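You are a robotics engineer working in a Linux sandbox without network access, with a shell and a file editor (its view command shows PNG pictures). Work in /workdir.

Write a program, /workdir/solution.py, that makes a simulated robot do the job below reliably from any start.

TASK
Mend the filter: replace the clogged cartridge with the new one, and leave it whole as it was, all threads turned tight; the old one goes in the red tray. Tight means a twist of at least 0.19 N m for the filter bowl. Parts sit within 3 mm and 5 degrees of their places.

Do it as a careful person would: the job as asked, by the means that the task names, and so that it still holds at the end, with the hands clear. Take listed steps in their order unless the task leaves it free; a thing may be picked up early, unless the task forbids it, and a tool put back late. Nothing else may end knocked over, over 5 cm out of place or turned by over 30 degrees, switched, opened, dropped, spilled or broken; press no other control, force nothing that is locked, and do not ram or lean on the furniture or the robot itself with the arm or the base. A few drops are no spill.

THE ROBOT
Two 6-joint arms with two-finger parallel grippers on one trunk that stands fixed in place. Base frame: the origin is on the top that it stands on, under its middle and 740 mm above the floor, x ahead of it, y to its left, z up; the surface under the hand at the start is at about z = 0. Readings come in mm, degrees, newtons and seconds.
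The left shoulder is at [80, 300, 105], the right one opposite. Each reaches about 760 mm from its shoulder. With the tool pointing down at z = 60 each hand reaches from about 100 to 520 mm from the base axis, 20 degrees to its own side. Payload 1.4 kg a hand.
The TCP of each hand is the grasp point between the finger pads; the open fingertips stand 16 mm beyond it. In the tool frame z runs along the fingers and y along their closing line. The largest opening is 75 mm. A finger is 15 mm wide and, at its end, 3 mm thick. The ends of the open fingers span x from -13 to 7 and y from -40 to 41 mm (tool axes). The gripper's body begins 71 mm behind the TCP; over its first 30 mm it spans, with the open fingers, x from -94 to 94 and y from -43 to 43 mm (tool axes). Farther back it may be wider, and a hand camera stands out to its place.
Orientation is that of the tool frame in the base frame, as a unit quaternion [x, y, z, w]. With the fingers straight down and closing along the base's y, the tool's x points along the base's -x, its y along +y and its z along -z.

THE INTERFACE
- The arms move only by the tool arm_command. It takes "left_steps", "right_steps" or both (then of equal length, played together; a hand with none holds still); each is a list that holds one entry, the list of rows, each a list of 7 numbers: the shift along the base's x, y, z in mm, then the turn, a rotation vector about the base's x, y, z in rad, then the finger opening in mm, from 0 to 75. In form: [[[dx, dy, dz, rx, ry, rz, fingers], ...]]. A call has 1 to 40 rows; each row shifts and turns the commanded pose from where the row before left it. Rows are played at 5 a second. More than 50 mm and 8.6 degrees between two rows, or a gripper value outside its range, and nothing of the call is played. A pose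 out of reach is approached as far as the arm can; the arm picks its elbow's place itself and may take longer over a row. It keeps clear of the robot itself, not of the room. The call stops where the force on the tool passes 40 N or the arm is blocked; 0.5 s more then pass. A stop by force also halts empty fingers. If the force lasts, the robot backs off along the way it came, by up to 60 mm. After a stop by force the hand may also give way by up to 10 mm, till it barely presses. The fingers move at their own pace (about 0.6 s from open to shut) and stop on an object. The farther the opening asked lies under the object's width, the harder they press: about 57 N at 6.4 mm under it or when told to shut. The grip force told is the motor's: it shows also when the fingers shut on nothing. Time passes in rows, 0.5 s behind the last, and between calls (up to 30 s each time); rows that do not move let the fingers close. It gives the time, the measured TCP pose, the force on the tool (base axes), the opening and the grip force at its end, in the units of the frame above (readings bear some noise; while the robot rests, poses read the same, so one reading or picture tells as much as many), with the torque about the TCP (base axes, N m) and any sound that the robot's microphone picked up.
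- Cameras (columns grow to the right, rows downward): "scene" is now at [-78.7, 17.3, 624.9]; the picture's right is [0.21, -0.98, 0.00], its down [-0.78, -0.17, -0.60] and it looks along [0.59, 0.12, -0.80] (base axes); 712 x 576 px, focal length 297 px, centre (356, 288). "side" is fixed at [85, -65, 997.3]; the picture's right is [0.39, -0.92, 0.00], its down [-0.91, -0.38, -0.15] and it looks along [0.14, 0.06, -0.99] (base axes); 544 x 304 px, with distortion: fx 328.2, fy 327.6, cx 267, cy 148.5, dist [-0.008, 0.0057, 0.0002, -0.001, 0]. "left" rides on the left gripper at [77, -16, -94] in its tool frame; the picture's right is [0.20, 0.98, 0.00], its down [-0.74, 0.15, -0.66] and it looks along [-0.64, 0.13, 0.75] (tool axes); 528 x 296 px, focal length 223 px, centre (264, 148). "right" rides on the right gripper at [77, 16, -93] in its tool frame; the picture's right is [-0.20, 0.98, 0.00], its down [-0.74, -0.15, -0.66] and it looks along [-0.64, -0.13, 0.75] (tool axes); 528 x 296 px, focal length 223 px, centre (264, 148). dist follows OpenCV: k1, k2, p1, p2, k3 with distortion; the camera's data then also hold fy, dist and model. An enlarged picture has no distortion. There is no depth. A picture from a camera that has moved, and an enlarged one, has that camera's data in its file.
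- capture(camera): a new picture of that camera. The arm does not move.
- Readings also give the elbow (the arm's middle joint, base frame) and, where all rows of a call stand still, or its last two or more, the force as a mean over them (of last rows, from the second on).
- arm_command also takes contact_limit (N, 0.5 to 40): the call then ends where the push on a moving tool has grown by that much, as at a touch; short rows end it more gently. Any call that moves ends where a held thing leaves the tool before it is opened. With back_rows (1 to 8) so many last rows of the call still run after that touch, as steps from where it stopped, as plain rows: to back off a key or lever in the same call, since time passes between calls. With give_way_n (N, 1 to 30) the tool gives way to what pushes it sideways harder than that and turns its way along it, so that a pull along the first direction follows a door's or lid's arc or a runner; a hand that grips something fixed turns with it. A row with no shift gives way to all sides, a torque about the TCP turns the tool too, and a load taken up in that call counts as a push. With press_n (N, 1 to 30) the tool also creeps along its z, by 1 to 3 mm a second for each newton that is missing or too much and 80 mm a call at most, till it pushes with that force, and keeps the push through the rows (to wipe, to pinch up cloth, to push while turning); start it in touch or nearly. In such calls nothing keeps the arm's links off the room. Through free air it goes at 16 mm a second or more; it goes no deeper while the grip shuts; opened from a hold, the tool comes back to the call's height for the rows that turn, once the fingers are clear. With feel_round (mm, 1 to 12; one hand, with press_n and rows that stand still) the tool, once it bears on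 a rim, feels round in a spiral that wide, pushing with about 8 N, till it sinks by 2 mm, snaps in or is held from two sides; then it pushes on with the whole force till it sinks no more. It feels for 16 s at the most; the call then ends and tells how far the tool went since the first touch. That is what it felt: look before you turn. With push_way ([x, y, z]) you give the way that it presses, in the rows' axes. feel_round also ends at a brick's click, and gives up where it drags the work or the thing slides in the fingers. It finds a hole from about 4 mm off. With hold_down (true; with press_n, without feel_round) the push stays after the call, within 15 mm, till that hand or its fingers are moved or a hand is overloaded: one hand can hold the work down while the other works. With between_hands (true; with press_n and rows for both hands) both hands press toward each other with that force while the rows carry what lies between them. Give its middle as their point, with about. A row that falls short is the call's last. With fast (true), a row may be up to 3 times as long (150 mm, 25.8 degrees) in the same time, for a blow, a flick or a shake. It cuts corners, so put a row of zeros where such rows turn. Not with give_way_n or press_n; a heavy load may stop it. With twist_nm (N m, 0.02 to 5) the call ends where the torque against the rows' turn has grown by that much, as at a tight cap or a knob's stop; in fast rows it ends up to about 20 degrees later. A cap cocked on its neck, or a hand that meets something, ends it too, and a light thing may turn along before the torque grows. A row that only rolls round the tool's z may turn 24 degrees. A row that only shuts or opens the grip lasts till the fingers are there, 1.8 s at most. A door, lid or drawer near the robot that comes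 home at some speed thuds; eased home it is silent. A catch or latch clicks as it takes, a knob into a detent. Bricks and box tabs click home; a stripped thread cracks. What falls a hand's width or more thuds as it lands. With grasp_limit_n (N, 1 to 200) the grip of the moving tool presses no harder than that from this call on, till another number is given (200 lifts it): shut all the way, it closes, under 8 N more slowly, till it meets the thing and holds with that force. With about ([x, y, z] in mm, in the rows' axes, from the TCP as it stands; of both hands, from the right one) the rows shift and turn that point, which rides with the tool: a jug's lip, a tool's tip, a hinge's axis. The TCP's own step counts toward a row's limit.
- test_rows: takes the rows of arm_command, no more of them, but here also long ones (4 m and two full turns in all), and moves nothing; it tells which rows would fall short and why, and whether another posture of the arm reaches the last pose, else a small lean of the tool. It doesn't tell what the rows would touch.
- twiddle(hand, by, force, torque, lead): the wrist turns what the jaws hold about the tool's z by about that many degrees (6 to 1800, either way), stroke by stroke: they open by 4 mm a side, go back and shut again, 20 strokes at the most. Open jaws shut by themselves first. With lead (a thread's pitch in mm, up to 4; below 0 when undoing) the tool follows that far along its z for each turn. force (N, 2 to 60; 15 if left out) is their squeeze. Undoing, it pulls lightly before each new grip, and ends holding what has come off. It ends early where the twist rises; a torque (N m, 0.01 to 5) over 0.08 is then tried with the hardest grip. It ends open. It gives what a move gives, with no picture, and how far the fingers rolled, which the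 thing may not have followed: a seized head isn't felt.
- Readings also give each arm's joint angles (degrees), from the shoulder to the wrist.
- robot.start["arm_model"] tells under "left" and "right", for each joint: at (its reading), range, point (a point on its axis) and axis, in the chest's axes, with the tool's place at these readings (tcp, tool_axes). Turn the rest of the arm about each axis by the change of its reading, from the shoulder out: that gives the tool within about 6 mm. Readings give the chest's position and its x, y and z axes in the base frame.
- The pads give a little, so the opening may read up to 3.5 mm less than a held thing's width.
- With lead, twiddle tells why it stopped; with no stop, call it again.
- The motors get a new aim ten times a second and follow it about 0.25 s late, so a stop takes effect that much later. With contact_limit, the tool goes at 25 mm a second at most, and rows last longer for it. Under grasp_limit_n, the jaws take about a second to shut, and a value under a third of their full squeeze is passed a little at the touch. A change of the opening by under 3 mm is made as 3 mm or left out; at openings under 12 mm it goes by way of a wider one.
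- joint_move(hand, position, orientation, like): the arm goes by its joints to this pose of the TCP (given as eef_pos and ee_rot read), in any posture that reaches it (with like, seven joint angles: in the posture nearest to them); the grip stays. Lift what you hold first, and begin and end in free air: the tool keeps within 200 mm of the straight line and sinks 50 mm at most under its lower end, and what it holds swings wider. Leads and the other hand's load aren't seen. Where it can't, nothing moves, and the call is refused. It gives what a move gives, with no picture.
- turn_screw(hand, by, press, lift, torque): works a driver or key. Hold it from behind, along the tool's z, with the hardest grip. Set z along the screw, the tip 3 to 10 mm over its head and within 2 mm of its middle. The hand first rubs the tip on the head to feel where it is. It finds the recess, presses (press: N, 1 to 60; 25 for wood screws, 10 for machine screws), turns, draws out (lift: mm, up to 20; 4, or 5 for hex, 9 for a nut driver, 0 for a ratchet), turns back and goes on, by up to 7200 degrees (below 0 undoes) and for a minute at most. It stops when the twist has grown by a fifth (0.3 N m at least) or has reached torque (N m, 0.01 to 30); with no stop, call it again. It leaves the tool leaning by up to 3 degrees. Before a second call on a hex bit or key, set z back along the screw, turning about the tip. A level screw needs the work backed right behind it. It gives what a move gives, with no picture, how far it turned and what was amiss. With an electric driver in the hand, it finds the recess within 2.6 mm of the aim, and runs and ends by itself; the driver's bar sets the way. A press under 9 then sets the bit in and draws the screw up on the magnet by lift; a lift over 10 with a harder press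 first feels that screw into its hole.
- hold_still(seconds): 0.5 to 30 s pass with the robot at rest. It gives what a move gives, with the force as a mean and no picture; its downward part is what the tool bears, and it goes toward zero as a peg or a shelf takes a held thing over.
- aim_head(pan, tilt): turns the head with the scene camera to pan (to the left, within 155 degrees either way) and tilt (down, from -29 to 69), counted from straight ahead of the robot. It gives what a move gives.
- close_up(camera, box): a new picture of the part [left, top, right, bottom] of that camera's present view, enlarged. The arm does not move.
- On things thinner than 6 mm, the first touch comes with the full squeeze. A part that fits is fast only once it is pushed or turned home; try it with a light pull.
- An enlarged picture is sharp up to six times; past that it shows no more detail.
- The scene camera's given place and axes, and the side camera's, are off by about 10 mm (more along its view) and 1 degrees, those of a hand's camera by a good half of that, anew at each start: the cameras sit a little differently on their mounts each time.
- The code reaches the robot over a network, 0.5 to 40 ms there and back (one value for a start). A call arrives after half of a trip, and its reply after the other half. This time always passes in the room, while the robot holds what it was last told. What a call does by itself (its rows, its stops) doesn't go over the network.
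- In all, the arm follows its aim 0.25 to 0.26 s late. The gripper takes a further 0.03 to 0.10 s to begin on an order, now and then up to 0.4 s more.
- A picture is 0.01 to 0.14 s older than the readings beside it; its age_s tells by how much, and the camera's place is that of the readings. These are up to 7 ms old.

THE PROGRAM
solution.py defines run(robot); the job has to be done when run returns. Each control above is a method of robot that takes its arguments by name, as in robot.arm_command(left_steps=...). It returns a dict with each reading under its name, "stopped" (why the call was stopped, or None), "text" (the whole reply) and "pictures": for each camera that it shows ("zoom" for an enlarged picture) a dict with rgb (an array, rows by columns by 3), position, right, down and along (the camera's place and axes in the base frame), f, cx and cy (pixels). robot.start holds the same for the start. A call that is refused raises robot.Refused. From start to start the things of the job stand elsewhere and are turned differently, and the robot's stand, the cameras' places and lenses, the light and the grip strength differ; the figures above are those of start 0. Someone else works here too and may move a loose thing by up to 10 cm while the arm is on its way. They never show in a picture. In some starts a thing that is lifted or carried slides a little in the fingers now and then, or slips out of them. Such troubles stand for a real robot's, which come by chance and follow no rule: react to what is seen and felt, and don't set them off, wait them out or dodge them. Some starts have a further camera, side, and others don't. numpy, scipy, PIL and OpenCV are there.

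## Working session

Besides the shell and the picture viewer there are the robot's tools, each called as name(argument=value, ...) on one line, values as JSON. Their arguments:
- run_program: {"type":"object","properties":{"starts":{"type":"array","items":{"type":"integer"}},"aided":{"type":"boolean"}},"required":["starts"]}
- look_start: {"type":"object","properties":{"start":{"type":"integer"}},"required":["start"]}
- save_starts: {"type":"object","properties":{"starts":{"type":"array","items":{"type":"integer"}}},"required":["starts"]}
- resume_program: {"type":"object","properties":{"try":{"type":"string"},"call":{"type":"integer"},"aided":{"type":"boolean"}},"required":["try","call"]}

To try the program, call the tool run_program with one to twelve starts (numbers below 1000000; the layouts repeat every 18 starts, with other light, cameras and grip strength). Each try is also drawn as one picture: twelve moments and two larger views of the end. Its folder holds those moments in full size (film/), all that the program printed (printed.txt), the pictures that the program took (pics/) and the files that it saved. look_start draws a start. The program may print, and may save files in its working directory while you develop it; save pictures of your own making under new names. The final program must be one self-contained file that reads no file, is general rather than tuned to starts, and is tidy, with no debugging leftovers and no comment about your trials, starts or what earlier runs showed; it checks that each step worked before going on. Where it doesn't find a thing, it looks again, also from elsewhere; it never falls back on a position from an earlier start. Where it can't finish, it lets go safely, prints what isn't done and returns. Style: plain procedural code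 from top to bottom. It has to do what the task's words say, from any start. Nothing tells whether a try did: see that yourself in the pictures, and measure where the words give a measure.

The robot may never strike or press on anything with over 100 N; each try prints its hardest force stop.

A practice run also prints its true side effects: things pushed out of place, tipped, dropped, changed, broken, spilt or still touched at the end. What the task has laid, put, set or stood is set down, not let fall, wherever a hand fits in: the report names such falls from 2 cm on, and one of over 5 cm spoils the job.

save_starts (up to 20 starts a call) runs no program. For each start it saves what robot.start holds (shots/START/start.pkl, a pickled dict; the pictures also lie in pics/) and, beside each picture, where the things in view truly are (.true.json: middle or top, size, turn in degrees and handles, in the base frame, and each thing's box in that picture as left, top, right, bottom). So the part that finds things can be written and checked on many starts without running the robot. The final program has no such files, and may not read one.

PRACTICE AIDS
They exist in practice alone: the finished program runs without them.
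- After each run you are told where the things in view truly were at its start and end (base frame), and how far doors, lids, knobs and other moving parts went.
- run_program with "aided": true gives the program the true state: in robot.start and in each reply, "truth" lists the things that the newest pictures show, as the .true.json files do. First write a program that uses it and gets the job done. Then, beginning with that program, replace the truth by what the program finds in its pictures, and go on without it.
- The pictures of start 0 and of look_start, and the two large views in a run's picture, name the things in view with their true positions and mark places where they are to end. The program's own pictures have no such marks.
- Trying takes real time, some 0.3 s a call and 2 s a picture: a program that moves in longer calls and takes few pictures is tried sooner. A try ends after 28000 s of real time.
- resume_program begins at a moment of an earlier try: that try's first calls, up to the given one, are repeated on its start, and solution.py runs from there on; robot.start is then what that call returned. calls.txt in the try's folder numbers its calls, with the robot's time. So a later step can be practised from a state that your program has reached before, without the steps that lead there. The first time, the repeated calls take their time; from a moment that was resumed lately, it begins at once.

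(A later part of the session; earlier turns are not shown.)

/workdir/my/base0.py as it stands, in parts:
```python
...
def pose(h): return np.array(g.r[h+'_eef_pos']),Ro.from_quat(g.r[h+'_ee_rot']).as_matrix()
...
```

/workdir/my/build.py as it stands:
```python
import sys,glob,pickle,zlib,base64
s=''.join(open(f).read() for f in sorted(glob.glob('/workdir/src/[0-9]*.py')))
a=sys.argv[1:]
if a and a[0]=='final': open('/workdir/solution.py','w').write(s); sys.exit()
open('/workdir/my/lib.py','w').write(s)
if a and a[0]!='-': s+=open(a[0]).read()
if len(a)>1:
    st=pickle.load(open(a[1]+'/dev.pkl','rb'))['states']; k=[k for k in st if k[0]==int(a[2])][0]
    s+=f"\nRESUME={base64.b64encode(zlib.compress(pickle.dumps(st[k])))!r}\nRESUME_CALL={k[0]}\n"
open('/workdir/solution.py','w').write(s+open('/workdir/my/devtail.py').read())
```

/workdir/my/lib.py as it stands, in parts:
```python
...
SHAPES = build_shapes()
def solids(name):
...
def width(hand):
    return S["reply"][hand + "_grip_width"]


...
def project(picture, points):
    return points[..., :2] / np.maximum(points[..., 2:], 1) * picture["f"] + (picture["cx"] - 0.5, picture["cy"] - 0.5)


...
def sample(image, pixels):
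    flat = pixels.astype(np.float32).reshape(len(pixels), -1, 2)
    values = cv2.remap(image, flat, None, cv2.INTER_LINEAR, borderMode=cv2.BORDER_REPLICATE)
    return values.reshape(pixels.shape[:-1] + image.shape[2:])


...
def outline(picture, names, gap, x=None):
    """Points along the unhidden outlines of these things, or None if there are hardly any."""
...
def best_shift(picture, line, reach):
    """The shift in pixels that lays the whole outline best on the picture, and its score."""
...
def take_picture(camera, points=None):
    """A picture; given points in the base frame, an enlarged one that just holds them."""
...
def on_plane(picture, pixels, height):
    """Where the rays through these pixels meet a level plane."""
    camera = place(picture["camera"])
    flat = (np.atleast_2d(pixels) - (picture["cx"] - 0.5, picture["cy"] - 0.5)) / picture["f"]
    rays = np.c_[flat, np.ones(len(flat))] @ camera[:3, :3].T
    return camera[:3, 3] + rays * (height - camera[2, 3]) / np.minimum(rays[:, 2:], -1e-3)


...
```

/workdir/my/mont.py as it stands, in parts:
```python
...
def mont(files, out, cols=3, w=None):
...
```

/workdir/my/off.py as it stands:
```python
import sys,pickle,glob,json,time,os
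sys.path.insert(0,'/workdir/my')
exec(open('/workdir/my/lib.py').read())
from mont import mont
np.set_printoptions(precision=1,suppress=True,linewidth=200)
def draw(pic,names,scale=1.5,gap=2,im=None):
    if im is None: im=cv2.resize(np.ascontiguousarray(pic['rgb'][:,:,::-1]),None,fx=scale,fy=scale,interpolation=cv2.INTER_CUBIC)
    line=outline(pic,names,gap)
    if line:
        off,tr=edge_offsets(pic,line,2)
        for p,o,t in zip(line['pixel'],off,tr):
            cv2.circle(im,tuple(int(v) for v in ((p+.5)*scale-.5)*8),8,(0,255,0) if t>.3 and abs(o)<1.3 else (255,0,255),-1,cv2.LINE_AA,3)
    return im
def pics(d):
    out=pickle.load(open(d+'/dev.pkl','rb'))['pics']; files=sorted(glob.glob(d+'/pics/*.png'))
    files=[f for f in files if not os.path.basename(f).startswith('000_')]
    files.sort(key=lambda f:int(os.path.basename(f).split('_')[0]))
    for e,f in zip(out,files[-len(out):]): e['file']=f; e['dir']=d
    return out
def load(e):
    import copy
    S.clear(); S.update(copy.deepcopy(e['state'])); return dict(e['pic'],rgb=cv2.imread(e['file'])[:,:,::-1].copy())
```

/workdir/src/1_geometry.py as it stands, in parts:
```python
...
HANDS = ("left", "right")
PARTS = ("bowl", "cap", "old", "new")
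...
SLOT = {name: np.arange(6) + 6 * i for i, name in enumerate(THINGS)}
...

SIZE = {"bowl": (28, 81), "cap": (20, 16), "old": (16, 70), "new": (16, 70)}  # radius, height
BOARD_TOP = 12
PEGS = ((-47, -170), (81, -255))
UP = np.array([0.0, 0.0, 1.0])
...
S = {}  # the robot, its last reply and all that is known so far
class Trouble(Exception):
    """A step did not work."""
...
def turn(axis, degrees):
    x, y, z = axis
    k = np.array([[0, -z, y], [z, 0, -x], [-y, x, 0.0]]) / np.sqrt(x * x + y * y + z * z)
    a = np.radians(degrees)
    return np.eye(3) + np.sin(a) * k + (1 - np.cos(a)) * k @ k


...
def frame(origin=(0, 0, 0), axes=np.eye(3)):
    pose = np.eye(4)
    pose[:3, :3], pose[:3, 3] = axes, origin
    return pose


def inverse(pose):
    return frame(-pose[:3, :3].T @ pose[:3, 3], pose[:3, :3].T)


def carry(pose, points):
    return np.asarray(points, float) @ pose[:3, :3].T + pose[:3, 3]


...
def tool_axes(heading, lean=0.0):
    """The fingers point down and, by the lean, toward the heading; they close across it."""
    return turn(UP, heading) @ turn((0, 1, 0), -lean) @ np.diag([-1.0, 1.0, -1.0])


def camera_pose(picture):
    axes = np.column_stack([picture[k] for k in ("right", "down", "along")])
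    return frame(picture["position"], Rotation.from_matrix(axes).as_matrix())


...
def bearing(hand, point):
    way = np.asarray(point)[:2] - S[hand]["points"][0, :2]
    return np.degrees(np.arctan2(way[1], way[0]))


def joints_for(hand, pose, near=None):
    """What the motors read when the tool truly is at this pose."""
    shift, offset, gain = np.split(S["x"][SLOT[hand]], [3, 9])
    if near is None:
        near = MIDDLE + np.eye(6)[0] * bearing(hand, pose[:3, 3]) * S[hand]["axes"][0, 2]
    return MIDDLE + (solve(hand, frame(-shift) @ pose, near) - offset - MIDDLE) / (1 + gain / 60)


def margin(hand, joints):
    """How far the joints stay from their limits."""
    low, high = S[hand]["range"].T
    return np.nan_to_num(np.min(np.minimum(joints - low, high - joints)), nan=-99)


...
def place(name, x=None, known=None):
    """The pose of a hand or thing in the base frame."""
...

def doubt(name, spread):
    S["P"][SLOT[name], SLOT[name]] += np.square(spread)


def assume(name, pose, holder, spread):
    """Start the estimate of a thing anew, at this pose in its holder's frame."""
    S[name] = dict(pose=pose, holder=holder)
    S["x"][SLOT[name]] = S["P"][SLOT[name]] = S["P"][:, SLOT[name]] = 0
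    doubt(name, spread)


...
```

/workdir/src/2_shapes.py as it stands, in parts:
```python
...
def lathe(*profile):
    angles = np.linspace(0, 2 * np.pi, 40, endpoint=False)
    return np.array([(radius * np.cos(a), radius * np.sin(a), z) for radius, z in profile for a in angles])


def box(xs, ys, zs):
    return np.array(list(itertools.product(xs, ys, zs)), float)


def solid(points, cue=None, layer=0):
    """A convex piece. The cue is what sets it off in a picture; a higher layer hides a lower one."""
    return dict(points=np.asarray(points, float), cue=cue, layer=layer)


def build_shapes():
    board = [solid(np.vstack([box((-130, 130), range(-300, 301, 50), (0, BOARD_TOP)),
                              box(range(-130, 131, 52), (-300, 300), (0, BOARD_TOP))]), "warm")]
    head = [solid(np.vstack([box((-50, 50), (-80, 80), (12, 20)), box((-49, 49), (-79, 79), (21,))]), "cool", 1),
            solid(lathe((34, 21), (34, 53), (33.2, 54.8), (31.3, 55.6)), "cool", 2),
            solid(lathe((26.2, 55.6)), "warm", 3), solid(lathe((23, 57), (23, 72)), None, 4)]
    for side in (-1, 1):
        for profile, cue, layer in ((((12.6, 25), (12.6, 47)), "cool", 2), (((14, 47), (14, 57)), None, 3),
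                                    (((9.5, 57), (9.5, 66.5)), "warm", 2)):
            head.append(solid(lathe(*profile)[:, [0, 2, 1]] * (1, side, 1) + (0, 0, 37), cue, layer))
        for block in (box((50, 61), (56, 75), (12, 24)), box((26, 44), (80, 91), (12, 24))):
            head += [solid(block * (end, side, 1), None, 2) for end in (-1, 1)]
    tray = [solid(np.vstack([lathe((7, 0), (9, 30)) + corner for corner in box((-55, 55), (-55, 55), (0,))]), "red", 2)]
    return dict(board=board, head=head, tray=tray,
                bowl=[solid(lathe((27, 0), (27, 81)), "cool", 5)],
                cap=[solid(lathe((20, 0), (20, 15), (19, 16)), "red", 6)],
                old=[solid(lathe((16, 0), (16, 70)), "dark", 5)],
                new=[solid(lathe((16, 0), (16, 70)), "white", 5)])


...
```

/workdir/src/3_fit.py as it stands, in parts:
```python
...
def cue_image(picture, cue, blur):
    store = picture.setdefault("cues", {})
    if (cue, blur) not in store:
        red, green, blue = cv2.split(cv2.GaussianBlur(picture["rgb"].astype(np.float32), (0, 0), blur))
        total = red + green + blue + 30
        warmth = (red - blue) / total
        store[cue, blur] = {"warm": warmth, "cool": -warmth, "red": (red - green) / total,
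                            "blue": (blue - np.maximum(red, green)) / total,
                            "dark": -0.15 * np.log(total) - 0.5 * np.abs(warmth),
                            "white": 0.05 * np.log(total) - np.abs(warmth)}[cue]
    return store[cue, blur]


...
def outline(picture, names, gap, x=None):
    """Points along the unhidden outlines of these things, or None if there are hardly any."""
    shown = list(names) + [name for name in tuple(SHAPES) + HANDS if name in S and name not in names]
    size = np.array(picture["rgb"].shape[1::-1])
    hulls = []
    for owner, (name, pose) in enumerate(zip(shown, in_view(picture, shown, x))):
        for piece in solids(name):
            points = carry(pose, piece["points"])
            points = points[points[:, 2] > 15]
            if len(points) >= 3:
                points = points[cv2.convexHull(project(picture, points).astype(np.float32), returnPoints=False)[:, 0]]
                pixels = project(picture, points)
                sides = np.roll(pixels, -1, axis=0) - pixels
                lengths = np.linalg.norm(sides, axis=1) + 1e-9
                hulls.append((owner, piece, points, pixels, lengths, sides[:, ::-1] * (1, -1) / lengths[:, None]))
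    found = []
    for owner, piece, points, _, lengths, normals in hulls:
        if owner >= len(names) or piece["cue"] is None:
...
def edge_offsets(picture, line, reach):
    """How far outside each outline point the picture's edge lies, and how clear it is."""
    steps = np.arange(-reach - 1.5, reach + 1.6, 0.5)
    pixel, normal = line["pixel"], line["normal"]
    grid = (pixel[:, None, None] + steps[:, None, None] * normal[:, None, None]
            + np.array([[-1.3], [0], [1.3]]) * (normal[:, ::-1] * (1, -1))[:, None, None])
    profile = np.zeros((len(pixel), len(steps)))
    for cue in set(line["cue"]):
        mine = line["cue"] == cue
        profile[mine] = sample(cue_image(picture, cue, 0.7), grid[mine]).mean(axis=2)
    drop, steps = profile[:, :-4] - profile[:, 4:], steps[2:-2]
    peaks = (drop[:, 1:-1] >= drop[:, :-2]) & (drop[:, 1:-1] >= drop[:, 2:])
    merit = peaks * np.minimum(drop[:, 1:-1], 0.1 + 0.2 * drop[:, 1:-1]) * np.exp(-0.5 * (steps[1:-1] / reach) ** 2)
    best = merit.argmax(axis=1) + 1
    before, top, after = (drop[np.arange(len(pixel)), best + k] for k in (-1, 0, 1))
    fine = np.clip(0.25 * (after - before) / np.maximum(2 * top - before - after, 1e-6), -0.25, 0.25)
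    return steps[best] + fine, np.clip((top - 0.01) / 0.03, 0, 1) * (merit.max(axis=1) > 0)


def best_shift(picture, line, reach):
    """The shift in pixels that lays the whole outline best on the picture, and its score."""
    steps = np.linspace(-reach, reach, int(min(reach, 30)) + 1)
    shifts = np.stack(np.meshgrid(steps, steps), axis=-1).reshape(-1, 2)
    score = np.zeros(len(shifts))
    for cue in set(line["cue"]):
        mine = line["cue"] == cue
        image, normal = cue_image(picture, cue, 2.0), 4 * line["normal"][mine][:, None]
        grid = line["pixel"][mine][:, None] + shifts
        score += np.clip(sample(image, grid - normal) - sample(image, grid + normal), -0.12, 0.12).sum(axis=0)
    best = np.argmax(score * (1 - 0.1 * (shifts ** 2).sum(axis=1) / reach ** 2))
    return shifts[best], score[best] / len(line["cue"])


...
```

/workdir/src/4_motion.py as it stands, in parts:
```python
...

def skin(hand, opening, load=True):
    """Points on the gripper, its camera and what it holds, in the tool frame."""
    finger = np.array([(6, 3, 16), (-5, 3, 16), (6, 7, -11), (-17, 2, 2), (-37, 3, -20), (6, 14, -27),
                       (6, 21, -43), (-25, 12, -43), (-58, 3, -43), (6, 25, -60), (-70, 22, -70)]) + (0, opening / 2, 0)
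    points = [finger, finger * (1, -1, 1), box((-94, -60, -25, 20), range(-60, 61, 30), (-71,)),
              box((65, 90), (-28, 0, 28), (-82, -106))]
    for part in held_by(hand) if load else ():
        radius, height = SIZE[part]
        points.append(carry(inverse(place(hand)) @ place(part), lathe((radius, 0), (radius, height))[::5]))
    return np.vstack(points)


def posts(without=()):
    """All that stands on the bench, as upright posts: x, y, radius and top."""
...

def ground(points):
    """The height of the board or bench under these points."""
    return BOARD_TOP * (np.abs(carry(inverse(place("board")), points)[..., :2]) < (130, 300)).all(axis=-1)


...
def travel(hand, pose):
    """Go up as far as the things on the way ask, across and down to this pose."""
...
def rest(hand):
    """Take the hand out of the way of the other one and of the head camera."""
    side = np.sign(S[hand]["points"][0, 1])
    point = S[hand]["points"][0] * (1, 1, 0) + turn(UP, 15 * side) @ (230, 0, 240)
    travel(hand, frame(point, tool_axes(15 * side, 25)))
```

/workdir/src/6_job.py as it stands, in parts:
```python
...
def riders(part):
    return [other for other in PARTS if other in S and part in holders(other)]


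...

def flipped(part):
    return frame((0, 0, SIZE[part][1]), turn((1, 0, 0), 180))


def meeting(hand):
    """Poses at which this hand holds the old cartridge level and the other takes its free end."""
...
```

View /workdir/my/m.png

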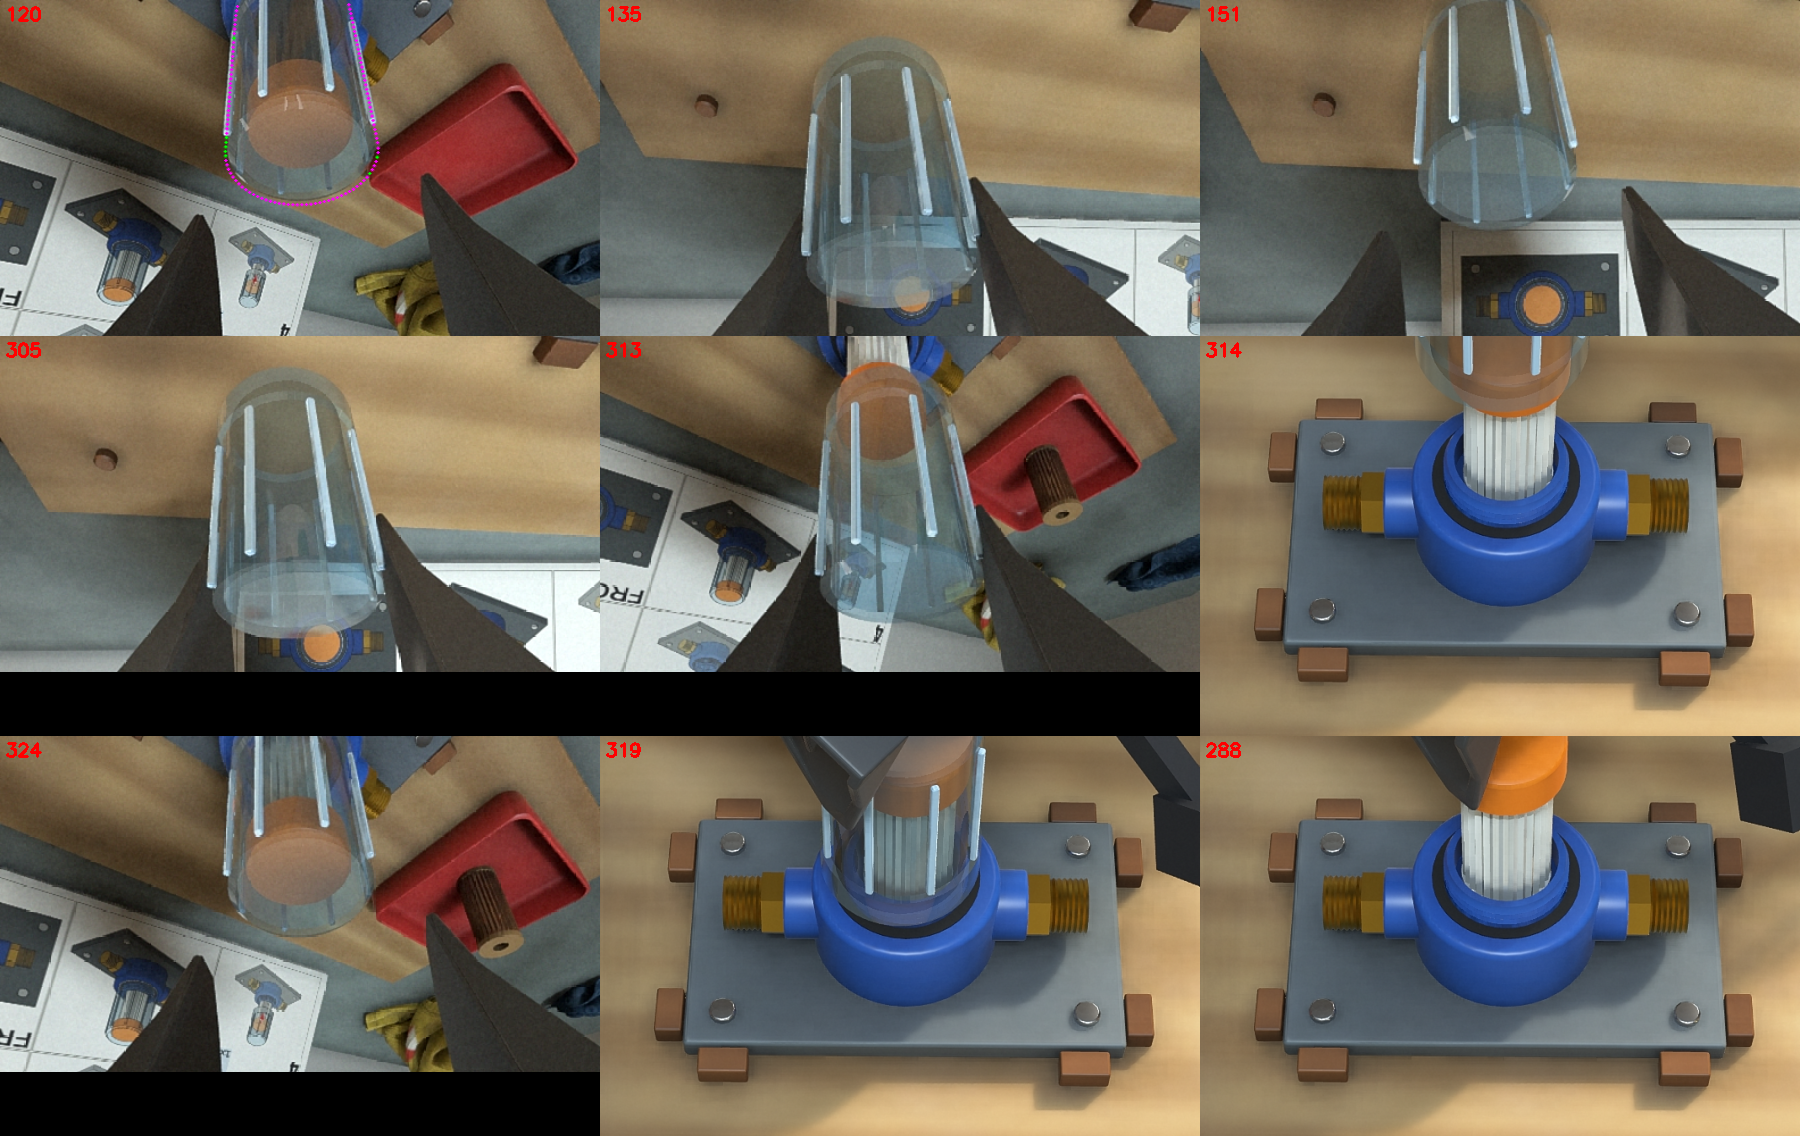

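```bash
cd /workdir && cp -r src src_v1 && python3 - <<'EOF'
import re
p='src/2_shapes.py'; s=open(p).read()
s=s.replace('''def solid(points, cue=None, layer=0):
    """A convex piece. The cue is what sets it off in a picture; a higher layer hides a lower one."""
    return dict(points=np.asarray(points, float), cue=cue, layer=layer)''','''def solid(points, cue=None, layer=0, front=None):
    """A convex piece. The cue is what sets it off in a picture; a higher layer hides a lower one.
    A piece with a front is seen from that side alone."""
    return dict(points=np.asarray(points, float), cue=cue, layer=layer, front=front)''')
s=s.replace('''    return dict(board=board, head=head, tray=tray,
                bowl=[solid(lathe((27, 0), (27, 81)), "cool", 5)],
                cap=[solid(lathe((20, 0), (20, 15), (19, 16)), "red", 6)],
                old=[solid(lathe((16, 0), (16, 70)), "dark", 5)],''','''    rib = box((26.5, 28.2), (-0.9, 0.9), (18, 70))
    ribs = [solid(rib @ turn(UP, a).T, "bright", 7, turn(UP, a)[:, 0]) for a in range(0, 360, 45)]
    return dict(board=board, head=head, tray=tray,
                bowl=[solid(lathe((26.8, 0), (26.8, 81)), "cool", 5)] + ribs,
                cap=[solid(lathe((20, 0), (20, 15), (19, 16)), "orange", 6)],
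                old=[solid(lathe((16, 0), (16, 70)), "brown", 5)],''')
open(p,'w').write(s)
p='src/3_fit.py'; s=open(p).read()
s=s.replace('''        warmth = (red - blue) / total
        store[cue, blur] = {"warm": warmth, "cool": -warmth, "red": (red - green) / total,
                            "blue": (blue - np.maximum(red, green)) / total,
                            "dark": -0.15 * np.log(total) - 0.5 * np.abs(warmth),
                            "white": 0.05 * np.log(total) - np.abs(warmth)}[cue]''','''        warmth, redness, light = (red - blue) / total, (red - green) / total, np.log(total)
        store[cue, blur] = {"warm": warmth, "cool": -warmth, "red": redness,
                            "blue": (blue - np.maximum(red, green)) / total,
                            "orange": np.minimum(redness, 1.5 * (green - blue) / total) + 0.3 * warmth,
                            "brown": np.minimum(warmth, 0.15) - np.maximum(redness - 0.22, 0) - 0.1 * light,
                            "bright": 0.15 * light - 0.3 * np.maximum(warmth, 0),
                            "dark": -0.15 * light - 0.5 * np.abs(warmth),
                            "white": 0.12 * light - np.abs(warmth)}[cue]''')
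s=s.replace('''            points = points[points[:, 2] > 15]
            if len(points) >= 3:''','''            points = points[points[:, 2] > 15]
            if len(points) >= 3 and (piece["front"] is None or pose[:3, :3] @ piece["front"] @ points[0] < 0):''')
open(p,'w').write(s)
p='src/1_geometry.py'; s=open(p).read()
s=s.replace('''def doubt(name, spread):
    S["P"][SLOT[name], SLOT[name]] += np.square(spread)
''','''def doubt(name, spread, pivot=None):
    """Widen an estimate. A thing turns about its origin or about a pivot in its holder's frame."""
    root = np.diag(np.asarray(spread, float))
    if pivot is not None:
        root[:3, 3:] = np.cross(np.radians(root[3:, 3:]), S[name]["pose"][:3, 3] - pivot).T
    S["P"][np.ix_(SLOT[name], SLOT[name])] += root @ root.T
''')
s=s.replace('''def assume(name, pose, holder, spread):''','''def assume(name, pose, holder, spread, pivot=None):''').replace('''= 0
    doubt(name, spread)''','''= 0
    doubt(name, spread, pivot)''')
open(p,'w').write(s)
EOF
python3 my/build.py - && cd my && cat > t20.py <<'EOF'
from off import *
E={}
for r in ('013','014','015'):
    for e in pics(glob.glob('/workdir/runs/'+r+'*')[0]): E[r,e['n']]=e
def cueview(p,c):
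    v=cue_image(p,c,1.0); v=(v-np.median(v))*500+128
    return cv2.cvtColor(np.clip(v,0,255).astype(np.uint8),cv2.COLOR_GRAY2BGR)
if __name__=='__main__':
    ims=[]
    for k,c in ((('014',163),'brown'),(('014',172),'brown'),(('014',176),'brown'),(('015',209),'brown'),(('015',219),'brown'),(('015',219),'white')):
        p=load(E[k]); ims+=[p['rgb'][:,:,::-1][-296-(180 if k[1]==219 else 0):][:296,:528].copy() if k[1]!=219 else cv2.resize(p['rgb'][100:500,:,::-1],(528,296)),cv2.resize(cueview(p,c)[100:500] if k[1]==219 else cueview(p,c),(528,296))]
    mont(ims,'m.png',4,440)
EOF
python3 t20.py
```

```text
(no output)
```

View /workdir/my/m.png

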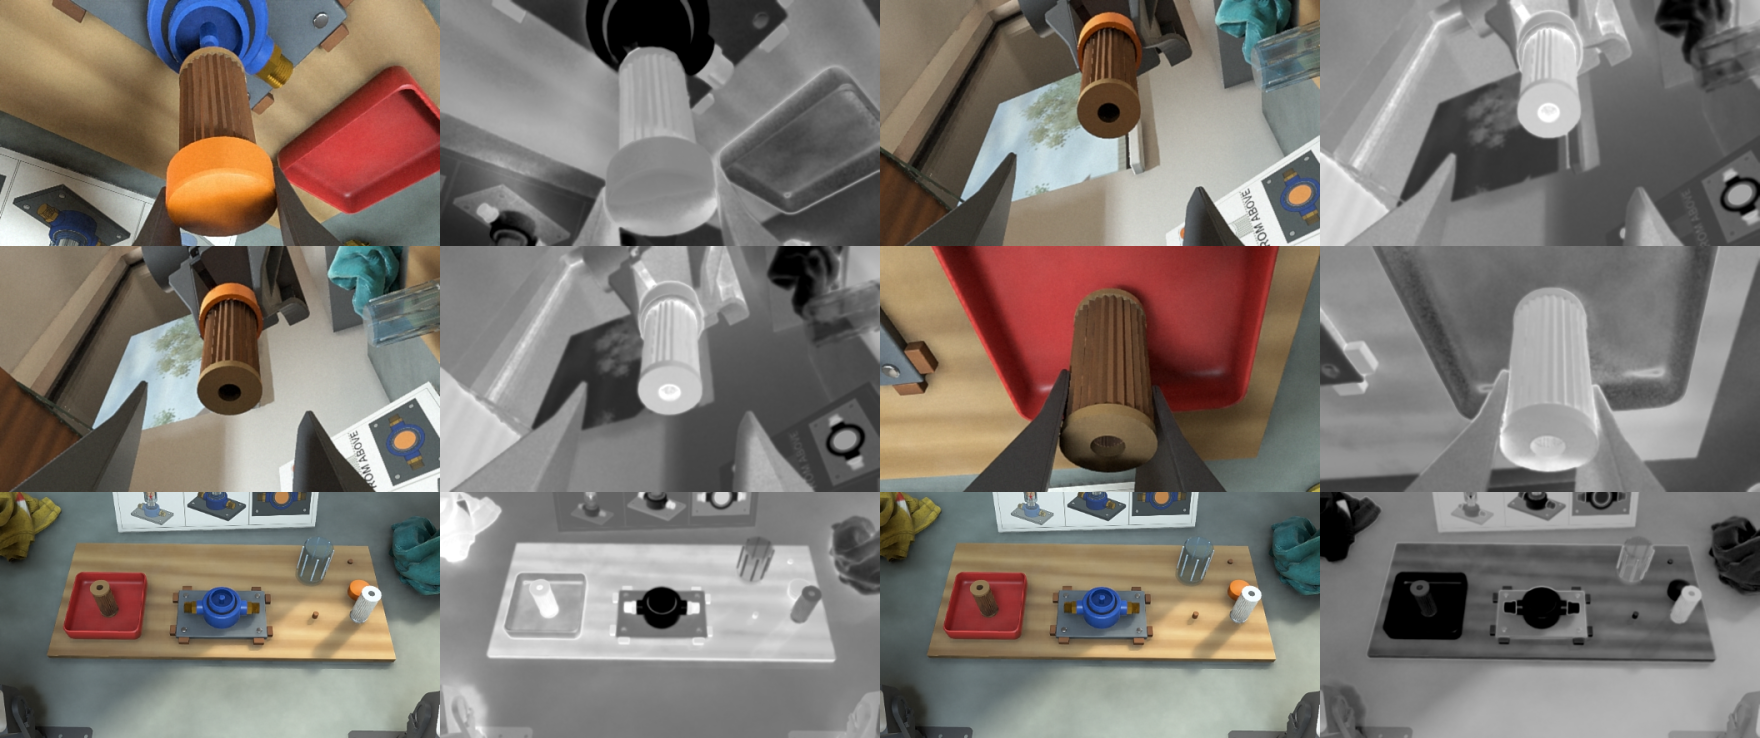

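```bash
cd /workdir && cat > src/5_find.py <<'EOF'


# ---------------------------------------------------------------- finding the filter and the tray

def blobs(picture, cue, level):
    _, _, stats, centres = cv2.connectedComponentsWithStats((cue_image(picture, cue, 1.0) > level).astype(np.uint8))
    return [centres[i] for i in np.argsort(-stats[:, 4]) if i and stats[i, 4] > 20]


def around(name, border):
    """Points that enclose a thing, for an enlarged picture."""
    points = carry(place(name), np.vstack([piece["points"] for piece in solids(name)]))
    return np.vstack([points + step for step in box(*[(-border, border)] * 3)])


def fit(picture, name, poses, holder, spread, pivot=None, hunt=24, enough=0.45):
    """Fit a thing to the picture from the best of these poses in its holder's frame.
    If it isn't there, all stays as it was."""
    before, scores = dict(S, x=S["x"].copy(), P=S["P"].copy()), []
    for pose in poses:
        assume(name, pose, holder, spread, pivot)
        line = outline(picture, riders(name), 4)
        scores.append(-1 if line is None else best_shift(picture, line, hunt)[1])
    assume(name, poses[int(np.argmax(scores))], holder, spread, pivot)
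    if observe(picture, riders(name), hunt, enough) >= enough:
        return True
    S.clear()
    S.update(before)
    return False


def find_filter(camera):
    picture = take_picture(camera)
    for pixel in blobs(picture, "blue", 0.12):
        point = on_plane(picture, pixel, 40)[0] * (1, 1, 0)
        if 120 < point[0] < 480 and abs(point[1]) < 300:
            poses = [frame(point, turn(UP, angle)) @ frame((44.5, 0, 0)) for angle in range(0, 360, 5)]
            assume("board", poses[0], None, np.zeros(6))
            assume("head", frame((-44.5, 0, 0)), "board", [0.6, 0.6, 0.01, 0.01, 0.01, 0.4])
            if fit(picture, "board", poses, None, [10, 10, 0.01, 0.05, 0.05, 4], point, 8, 0.3):
                observe(take_picture(camera, around("board", 10)), riders("board"), enough=0.4)
                return True
    return False


def find_tray(camera):
    picture = take_picture(camera)
    for pixel in blobs(picture, "red", 0.25):
        point = on_plane(picture, pixel, 30)[0]
        if 50 < point[0] < 550 and abs(point[1]) < 500:
            point[2] = min(ground(point), BOARD_TOP)
            poses = [inverse(place("board")) @ frame(point, turn(UP, angle)) for angle in range(0, 90, 10)]
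            if fit(picture, "tray", poses, "board", [10, 10, 0.01, 0.05, 0.05, 8], hunt=8):
                return True
    return False


def look(hand):
    """Set the arm's errors right by a picture of the filter and its board."""
    doubt("board", [0.2, 0.2, 0, 0, 0, 0.03])
    picture = take_picture(hand)
    unsure = np.sqrt(np.diag(S["P"])[SLOT[hand]][3:9].max())
    return observe(picture, ["head", "board"], hunt=36 if unsure > 1 else 10) >= 0.5


def look_from(hand, swing, back, height, lean):
    centre = place("head")[:3, 3]
    heading = bearing(hand, centre) + swing
    rest(other(hand))
    for more in range(0, 24, 3):
        pose = frame(centre + turn(UP, heading) @ (-back, 0, height), tool_axes(heading, lean + more))
        if margin(hand, joints_for(hand, pose)) > 2:
            travel(hand, pose)
            return look(hand)
    return False


def calibrate(hand):
    if observe(take_picture(hand), [hand], hunt=14) < 0.5:
        raise Trouble("the fingers were not seen")
    views = (0, 130, 170, 28), (45, 70, 190, 12), (-45, 70, 190, 12), (0, 70, 180, 10)
    if sum(look_from(hand, *view) for view in views) < 2:
        raise Trouble("the filter was not seen from the hand")


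# ---------------------------------------------------------------- finding the parts

def spins(part, pose):
    """The bowl's ribs may stand at any angle."""
    return [pose @ frame(axes=turn(UP, angle)) for angle in (range(0, 45, 4) if part == "bowl" else (0,))]


def stand_out(picture, part, middles, axis):
    """How well the outline of a part with this axis would suit the picture at each of these places."""
    view = inverse(place(picture["camera"]))
    middles, axis = carry(view, middles), view[:3, :3] @ axis
    across = np.cross(axis, middles)
    across /= np.linalg.norm(across, axis=1, keepdims=True)
    basis = np.stack([across, np.cross(across, axis), -np.sign(middles @ axis)[:, None] * axis], axis=1)
    half = [(np.cos(a), np.sin(a), 1) for a in np.linspace(0, np.pi, 7)] + [(1, 0, z) for z in np.linspace(-0.7, 0.7, 5)]
    radius, height = SIZE[part]
    image, values = cue_image(picture, SHAPES[part][0]["cue"], 1.2), []
    for border in (-3.5, 3.5):
        rim = np.vstack([half, np.negative(half)]) * (np.array([radius, radius, height / 2]) + border)
        values.append(sample(image, project(picture, middles[:, None] + rim @ basis)))
    return np.tanh((values[0] - values[1]) / 0.04).mean(axis=1)


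def likely_poses(picture, part):
    """The best few places for a standing or lying part, in the board's frame."""
    spots = carry(place("board"), box(range(-270, 131, 5), range(-360, 361, 5), (0,)))
    things = posts(riders(part) + [part, "tray"])
    beside = np.linalg.norm(spots[:, None, :2] - things[:, :2], axis=2) - 0.8 * things[:, 2]
    spots = spots[(spots[:, 0] > 60) & (beside[:, things[:, 3] > 30].min(axis=1) > 0)]
    spots[:, 2] = ground(spots)
    ways = [np.eye(3)] + [turn(UP, angle) @ turn((0, 1, 0), 90) for angle in range(0, 180, 15)]
    radius, height = SIZE[part]
    lifts = [height / 2] + [radius] * 12
    scores = np.array([stand_out(picture, part, spots + lift * UP, way[:, 2]) for way, lift in zip(ways, lifts)])
    for _ in range(3):
        way, spot = np.unravel_index(scores.argmax(), scores.shape)
        if scores[way, spot] > 0.25:
            yield inverse(place("board")) @ frame(spots[spot] + lifts[way] * UP, ways[way]) @ frame(-height / 2 * UP)
        scores[:, np.linalg.norm(spots - spots[spot], axis=1) < 40] = -1


def look_at(camera, part, poses=None, enough=0.45):
    """Whether a loose part is about where it is thought to be, or at one of these poses on the board."""
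    poses = poses or [inverse(place("board")) @ place(part)]
    middle = carry(poses[0], SIZE[part][1] / 2 * UP)
    points = carry(place("board") @ poses[0], lathe((SIZE[part][0] + 20, -20), np.add(SIZE[part], 20)))
    spread = [6, 6, 0.4, 0.4, 0.4, 4] if abs(poses[0][2, 2]) > 0.99 else [6, 6, 1.5, 3, 3, 10]
    poses = [spun for pose in poses for spun in spins(part, pose)]
    return fit(take_picture(camera, points), part, poses, "board", spread, middle, 40, enough)


def look_on_head(camera, part, height):
    """Whether a part stands on the filter's head, at this height or up to a centimetre over it."""
    poses = [spun for rise in (0, 5, 10) for spun in spins(part, frame((height + rise) * UP))]
    points = carry(place("head") @ poses[0], lathe((SIZE[part][0] + 12, -10), np.add(SIZE[part], 20)))
    return fit(take_picture(camera, points), part, poses, "head", [0.5, 0.5, 3, 0.7, 0.7, 4], hunt=8, enough=0.35)


def look_in_hand(hand, part):
    """Find how the part sits in the fingers now: it may have slid or swung."""
    if not holding(hand):
        raise Trouble("the %s slipped out of the fingers" % NAMES[part])
    grip, pivot = inverse(place(hand)) @ place(part), PINCH * UP
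    down = -place(hand)[2, :3]
    poses = [frame(pivot + slide * down, turn((0, 1, 0), swing)) @ frame(-pivot) @ grip
             for slide in (0, -4, 4, 8, 13) for swing in (0, -4, 4, -9, 9, -15, 15)]
    return fit(take_picture(hand, around(part, 12)), part, poses, hand, [2, 0.7, 2.5, 1, 3, 2], pivot, 12, 0.35)


def find_part(camera, part):
    picture = take_picture(camera, around("board", 70) if camera == "scene" else None)
    for pose in likely_poses(picture, part):
        if look_at(camera, part, [pose, pose @ flipped(part)][:1 + (part == "bowl" or len(riders(part)) > 1)], 0.5):
            return True
    return False


def search(name):
    """Look for the tray or a part with the head camera, and then from each hand."""
    for camera in ("scene",) + HANDS:
        if camera == "scene":
            rest("left")
            rest("right")
        else:
            look_from(camera, 0, 200, 260, 10)
        if find_tray(camera) if name == "tray" else find_part(camera, name):
            return
    raise Trouble("the %s was not found" % NAMES[name])
EOF
python3 - <<'EOF'
p='/workdir/src/1_geometry.py'; s=open(p).read()
s=s.replace('''SIZE = {"bowl"''','''NAMES = {"bowl": "bowl", "cap": "cap", "old": "old cartridge", "new": "new cartridge", "tray": "tray"}
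SIZE = {"bowl"''')
s=s.replace('''BOARD_TOP = 12
''','''SEAT = {"bowl": 57, "cap": 118, "old": 56, "new": 56}  # the height of a part's foot in the filter
THREAD_START = 66  # that of the bowl where it lies loose on its thread
BOARD_TOP, TRAY_FLOOR = 12, 4
PINCH = 9  # how far beyond the TCP the fingers take a part's axis
''')
s=s.replace('''def camera_pose(picture):''','''def flipped(part):
    return frame((0, 0, SIZE[part][1]), turn((1, 0, 0), 180))


def camera_pose(picture):''')
s=s.replace('''def doubt(name, spread, pivot=None):''','''def riders(name):
    """The thing and what is fixed to it."""
    if name == "board":
        return ["head", "board"]
    return [name] + [part for part in PARTS if part in S and S[part]["holder"] == name]


def other(hand):
    return HANDS[1 - HANDS.index(hand)]


def doubt(name, spread, pivot=None):''')
open(p,'w').write(s)
p='/workdir/src/4_motion.py'; s=open(p).read()
s=s.replace('''def skin(hand,''','''def holding(hand):
    return S[hand]["opening"] == 0 and width(hand) > 22


def skin(hand,''')
s=s.replace('''    """The height of the board or bench under these points."""
    return BOARD_TOP * (np.abs(carry(inverse(place("board")), points)[..., :2]) < (130, 300)).all(axis=-1)''','''    """The height of the bench, the board or the tray's floor under these points."""
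    height = BOARD_TOP * (np.abs(carry(inverse(place("board")), points)[..., :2]) < (130, 300)).all(axis=-1)
    return height + TRAY_FLOOR * in_tray(points)''')
s=s.replace('''def ground(points):''','''def in_tray(points):
    return "tray" in S and (np.abs(carry(inverse(place("tray")), points)[..., :2]) < 60).all(axis=-1)


def ground(points):''')
s=s.replace('''    travel(hand, frame(point, tool_axes(15 * side, 25)))''','''    if np.linalg.norm(place(hand)[:3, 3] - point) > 30:
        travel(hand, frame(point, tool_axes(15 * side, 25)))''')
open(p,'w').write(s)
EOF
mv src/6_job.py src_v1/6_job_old.py; python3 my/build.py - ; cd my; cat > t21.py <<'EOF'
from t20 import *
TRUE = {'bowl':'filter bowl','cap':'centring cap','old':'clogged cartridge','new':'new cartridge'}
def err(e,part):
    t=e['truth'].get(TRUE[part]); T=place(part); H=place('head'); yaw=np.degrees(np.arctan2(H[1,0],H[0,0]))
    c=turn(UP,-yaw)@(carry(T,(0,0,SIZE[part][1]/2))-H[:3,3])
    return (c-(np.array(t['centre'])-(300,0,0)) if t else None),round(np.degrees(np.arccos(T[2,2])),1),t and t['tilt']
_o=observe
def observe(*a,**k):
    r=_o(*a,**k); L['share']=r; return r
L={}
g=fit.__globals__; g['observe']=observe
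ims=[]
for r,n,part,kind in (('013',120,'bowl','head'),('013',135,'bowl','hand'),('013',151,'bowl','at'),('015',298,'bowl','at'),('015',305,'bowl','hand'),('015',308,'bowl','hand'),('015',313,'bowl','hand'),('015',324,'bowl','head'),('015',325,'bowl','head'),
   ('015',223,'new','at'),('015',231,'new','hand'),('015',234,'new','hand'),('015',241,'new','hand'),('015',252,'new','head'),('015',257,'cap','at'),('015',268,'cap','hand'),('015',278,'cap','hand'),('015',293,'cap','head'),('015',209,'old','hand'),('015',217,'old','at')):
    e=E[r,n]; p=load(e); g['take_picture']=lambda *a:p; cam=p['camera'].split()[0]; t=time.time()
    if part=='new' and 'old' in S and S['old']['holder'] not in (None,'board'): del S['old']
    if kind=='head': ok=look_on_head(cam,part,66 if part=='bowl' else SEAT[part])
    if kind=='at': 
        T=place(part); 
        if n==217: T[2,3]=16
        ok=look_at(cam,part,[inverse(place('board'))@T])
    if kind=='hand':
        if part=='bowl':
            G=inverse(place(cam))@place(part); fit(p,part,spins(part,G),cam,[.1]*5+[2],hunt=10,enough=.01)
        ok=look_in_hand(cam,part)
    print(r,n,part,kind,ok,round(L['share'],2),*err(e,part),round(time.time()-t,1))
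    im=draw(p,[part],1); ims.append(im[:296,130:400] if n!=325 else cv2.resize(im,(370,296))[:,50:320])
mont(ims,'m.png',7)
EOF
python3 t21.py
```

```text
013 120 bowl head True 0.57 [-0.2 -0.3 -2.9] 0.3 0 0.2
013 135 bowl hand True 0.52 [-1.3  0.5 -2. ] 1.2 2 0.4
013 151 bowl at True 0.46 [-2.3  0.9 -0.8] 0.0 0 0.2
015 298 bowl at False 0.38 [ 0.  -8.7 -0.1] 0.0 0 0.2
015 305 bowl hand True 0.6 [-1.4  0.9 -1.3] 2.6 1 0.4
015 308 bowl hand True 0.52 [ 0.1 -0.9 -1.5] 2.0 1 0.4
015 313 bowl hand True 0.52 [ 0.4 -1.6 -1.4] 1.8 0 0.4
015 324 bowl head True 0.63 [-1.4 -0.2 -3. ] 0.4 0 0.2
015 325 bowl head True 0.6 [-0.4 -0.1 -5.1] 0.7 0 0.3
015 223 new at True 0.91 [-0.5  0.5 -0.2] 0.1 0 0.1
015 231 new hand True 0.96 [ 0.7 -0.8 -2.6] 1.4 0 0.2
015 234 new hand True 0.52 [ 0.3  0.6 -9.6] 7.4 1 0.2
015 241 new hand True 0.51 [  2.1   1.1 -13.7] 10.0 0 0.2
015 252 new head True 0.84 [-0.3 -0.4  0.2] 0.3 0 0.1
015 257 cap at True 0.99 [-0.7 -0.2 -0.2] 0.1 0 0.1
015 268 cap hand True 0.96 [-1.7  1.9 -0.2] 1.0 0 0.2
015 278 cap hand True 0.92 [-0.3 -1.3 -0. ] 0.7 0 0.3
015 293 cap head True 0.87 [-0.6 -0.8 -0.2] 0.2 0 0.1
015 209 old hand True 1.0 [ 1.6 -0.  -1.3] 0.3 179 0.3
015 217 old at True 0.86 [0.8 1.4 0.1] 0.4 180 0.1
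```

View /workdir/my/m.png

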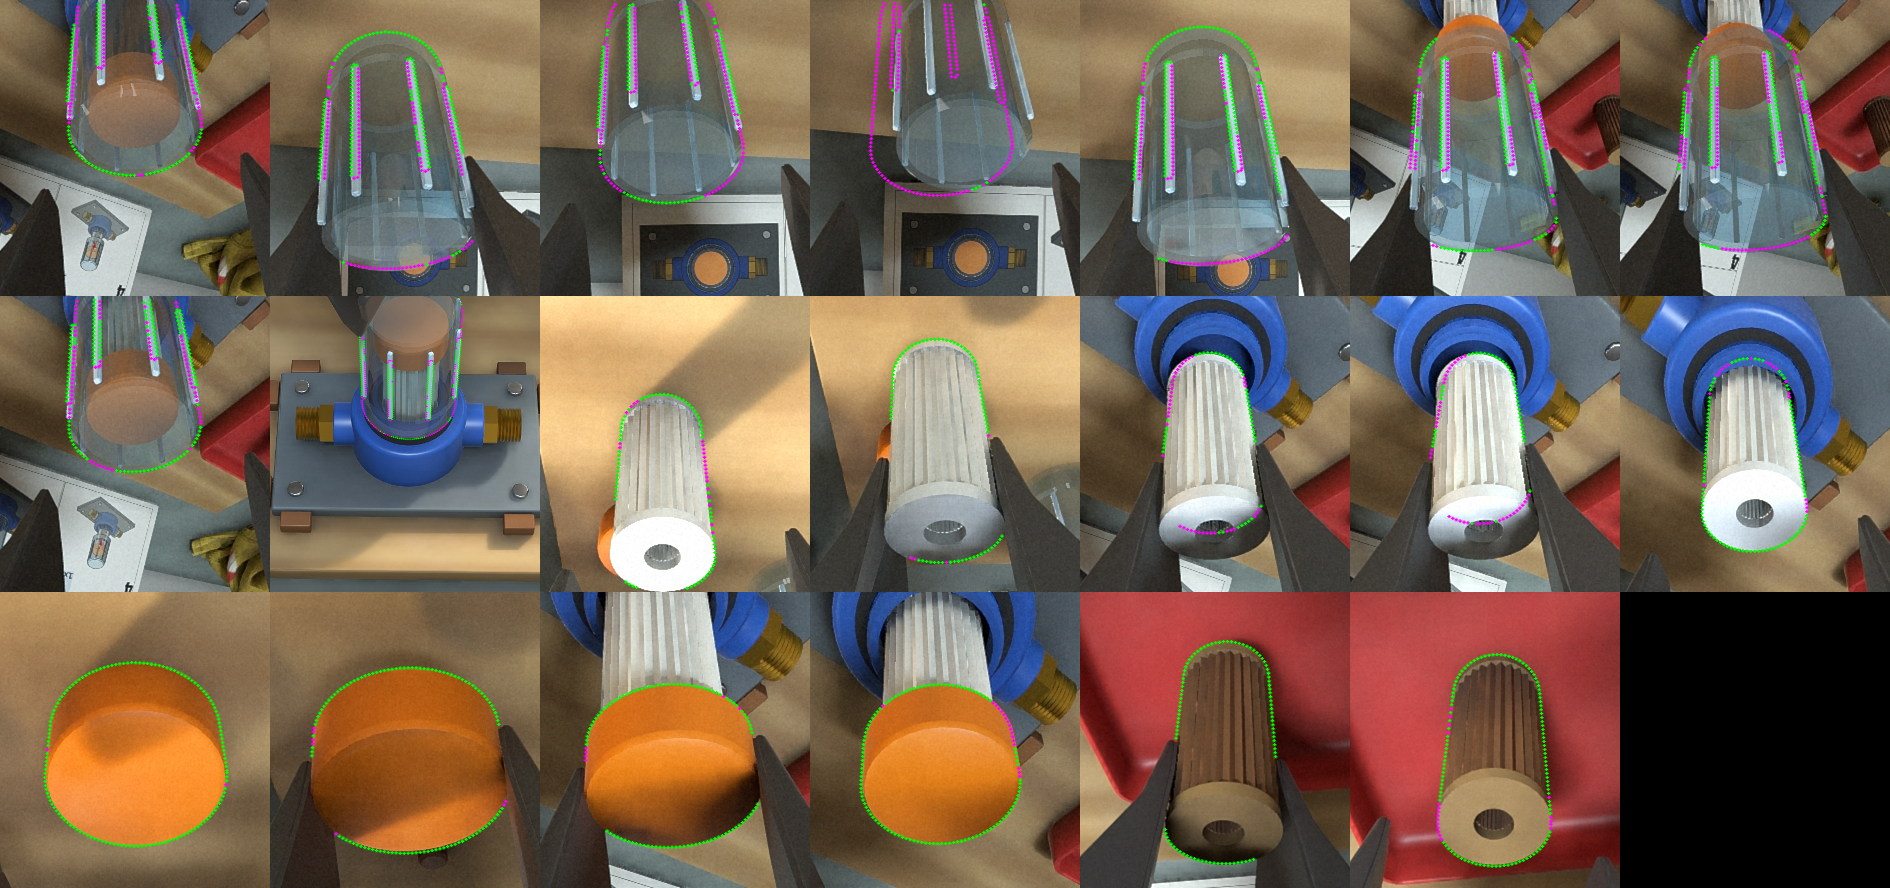

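```bash
cd /workdir && python3 - <<'EOF'
p='src/3_fit.py'; s=open(p).read()
s=s.replace('''                            "bright": 0.15 * light - 0.3 * np.maximum(warmth, 0),
''','''                            "bright": 0.15 * light - 0.3 * np.maximum(warmth, 0),
                            "any": 0.15 * light - 0.3 * warmth,
''')
s=s.replace('''    drop, steps = profile[:, :-4] - profile[:, 4:], steps[2:-2]
''','''    drop, steps = profile[:, :-4] - profile[:, 4:], steps[2:-2]
    drop = np.where(line["cue"][:, None] == "any", np.abs(drop), drop)
''')
s=s.replace('''        score += np.clip(sample(image, grid - normal) - sample(image, grid + normal), -0.12, 0.12).sum(axis=0)
''','''        drop = np.clip(sample(image, grid - normal) - sample(image, grid + normal), -0.12, 0.12)
        score += (np.abs(drop) if cue == "any" else drop).sum(axis=0)
''')
open(p,'w').write(s)
EOF
python3 my/build.py - ; cd my; cat > t22.py <<'EOF'
from t20 import *
from scipy.optimize import minimize
TRUE = {'bowl':'filter bowl','cap':'centring cap','old':'clogged cartridge','new':'new cartridge'}
for k in TRUE.values(): print([e['truth'][k] for e in (E['015',324],E['015',325]) if k in e['truth']][-1])
def bowl(q):
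    r,h,ri,ro,w,z0,z1=q; rib=box((ri,ro),(-w,w),(z0,z1))
    return [solid(lathe((r,0),(r,h)),'cool',5)]+[solid(rib@turn(UP,a).T,'bright',7,turn(UP,a)[:,0]) for a in range(0,360,45)]
def cart(q,cue):
    r,rp,t,rh=q
    out=[solid(lathe((rp,t),(rp,70-t)),cue,5)]
    for z,f in ((0,-1),(70,1)):
        out+=[solid(lathe((r,z),(r,z-f*t)),cue,5),solid(lathe((r,z)),'any',5.2,f*UP),solid(lathe((rh,z)),'any',5.4,f*UP)]
    return out
def tune(part,make,q,cases,steps):
    data=[]
    for r,n,kind in cases:
        e=E[r,n]; p=load(e); cam=p['camera'].split()[0]
        if part=='new' and 'old' in S and S['old']['holder'] not in (None,'board'): del S['old']
        t=e['truth'][TRUE[part]]; H=place('head')
        SHAPES[part]=make(q)
        if kind=='hand': G,holder,sp=inverse(place(cam))@place(part),cam,[1.5,.7,1.5,1,1.5,2]
        elif kind=='head': G,holder,sp=frame((0,0,t['centre'][2]-SIZE[part][1]/2)),'head',[.3,.3,.3,.2,.2,2]
        else: G,holder,sp=frame(np.array(t['centre'])-(300,0,SIZE[part][1]/2))@(flipped(part) if t['tilt']>90 else np.eye(4)),None,[5,5,.3,.2,.2,2]; G=frame(H[:3,3]*(1,1,0))@G
        fit(p,part,spins(part,G),holder,sp,hunt=30,enough=.01); data.append((p,dict(S),holder,sp))
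    def cost(q):
        SHAPES[part]=make(q); c=0
        for p,st,holder,sp in data:
            S.clear(); S.update(st); line=outline(p,[part],3); o,tr=edge_offsets(p,line,5); c+=np.mean(1-tr*np.exp(-(o/1.3)**2))
        return c/len(data)
    for it in range(3):
        for i,st in enumerate(steps):
            if st:
                vals=q[i]+st*np.arange(-4,5)/(1+it); cs=[cost([*q[:i],v,*q[i+1:]]) for v in vals]; q[i]=vals[np.argmin(cs)]
        print(part,np.round(q,2).tolist(),round(cost(q),3))
        for k,(p,st,holder,sp) in enumerate(data):
            S.clear(); S.update(st); fit(p,part,[inverse(place(holder))@place(part)],holder,sp,hunt=0,enough=.01); data[k]=(p,dict(S),holder,sp)
    ims=[]
    for p,st,holder,sp in data:
        S.clear(); S.update(st); im=draw(p,[part],1); ims.append(im[:296,130:400] if im.shape[0]<400 else im[:296,220:490].copy())
    return ims
ims=tune('bowl',bowl,[26.8,81,26.5,28.2,.9,18,74],[('013',120,'head'),('013',135,'hand'),('013',151,'at'),('015',305,'hand'),('015',313,'hand'),('015',324,'head'),('015',325,'head')],[.2,.4,.3,.2,.1,.8,.8])
ims+=tune('new',lambda q:cart(q,'white'),[16,15.6,3,6],[('015',223,'at'),('015',231,'hand'),('015',234,'hand'),('015',241,'hand'),('015',252,'head')],[.1,.1,.5,.2])
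ims+=tune('old',lambda q:cart(q,'brown'),[16,15.6,3,6],[('015',209,'hand'),('015',217,'at')],[.1,.1,.5,.2])
mont(ims,'m.png',7)
EOF
time python3 t22.py
```

```text
{'name': 'filter bowl', 'centre': [301.0, 0.0, 107.0], 'size': [56.0, 56.0, 82.0], 'yaw': 68.0, 'tilt': 0, 'foot_top_z': [66.0, 147.0]}
{'name': 'centring cap', 'centre': [301.0, 0.0, 126.0], 'size': [40.0, 40.0, 16.0], 'yaw': -84.0, 'tilt': 0, 'foot_top_z': [118.0, 134.0]}
{'name': 'clogged cartridge', 'centre': [307.0, 204.0, 51.0], 'size': [32.0, 32.0, 70.0], 'yaw': 160.0, 'tilt': 180, 'foot_top_z': [16.0, 86.0]}
{'name': 'new cartridge', 'centre': [300.0, -1.0, 91.0], 'size': [32.0, 32.0, 70.0], 'yaw': -11.0, 'tilt': 0, 'foot_top_z': [56.0, 126.0]}
bowl [26.8, 80.6, 25.3, 28.2, 1.0, 17.2, 74.8] 0.353
bowl [26.7, 80.6, 25.45, 28.1, 1.05, 17.2, 74.8] 0.305
bowl [26.63, 80.6, 25.45, 28.03, 1.05, 17.47, 75.07] 0.3
new [16.0, 15.7, 4.5, 5.6] 0.318
new [16.05, 15.7, 5.25, 5.6] 0.279
new [16.08, 15.73, 5.42, 5.6] 0.27
old [16.1, 15.5, 3.0, 5.6] 0.203
old [16.1, 15.5, 3.0, 5.6] 0.194
old [16.1, 15.5, 3.17, 5.53] 0.194<string>:391: RuntimeWarning: invalid value encountered in divide

real	0m16.423s
user	0m20.194s
sys	0m0.253s
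```

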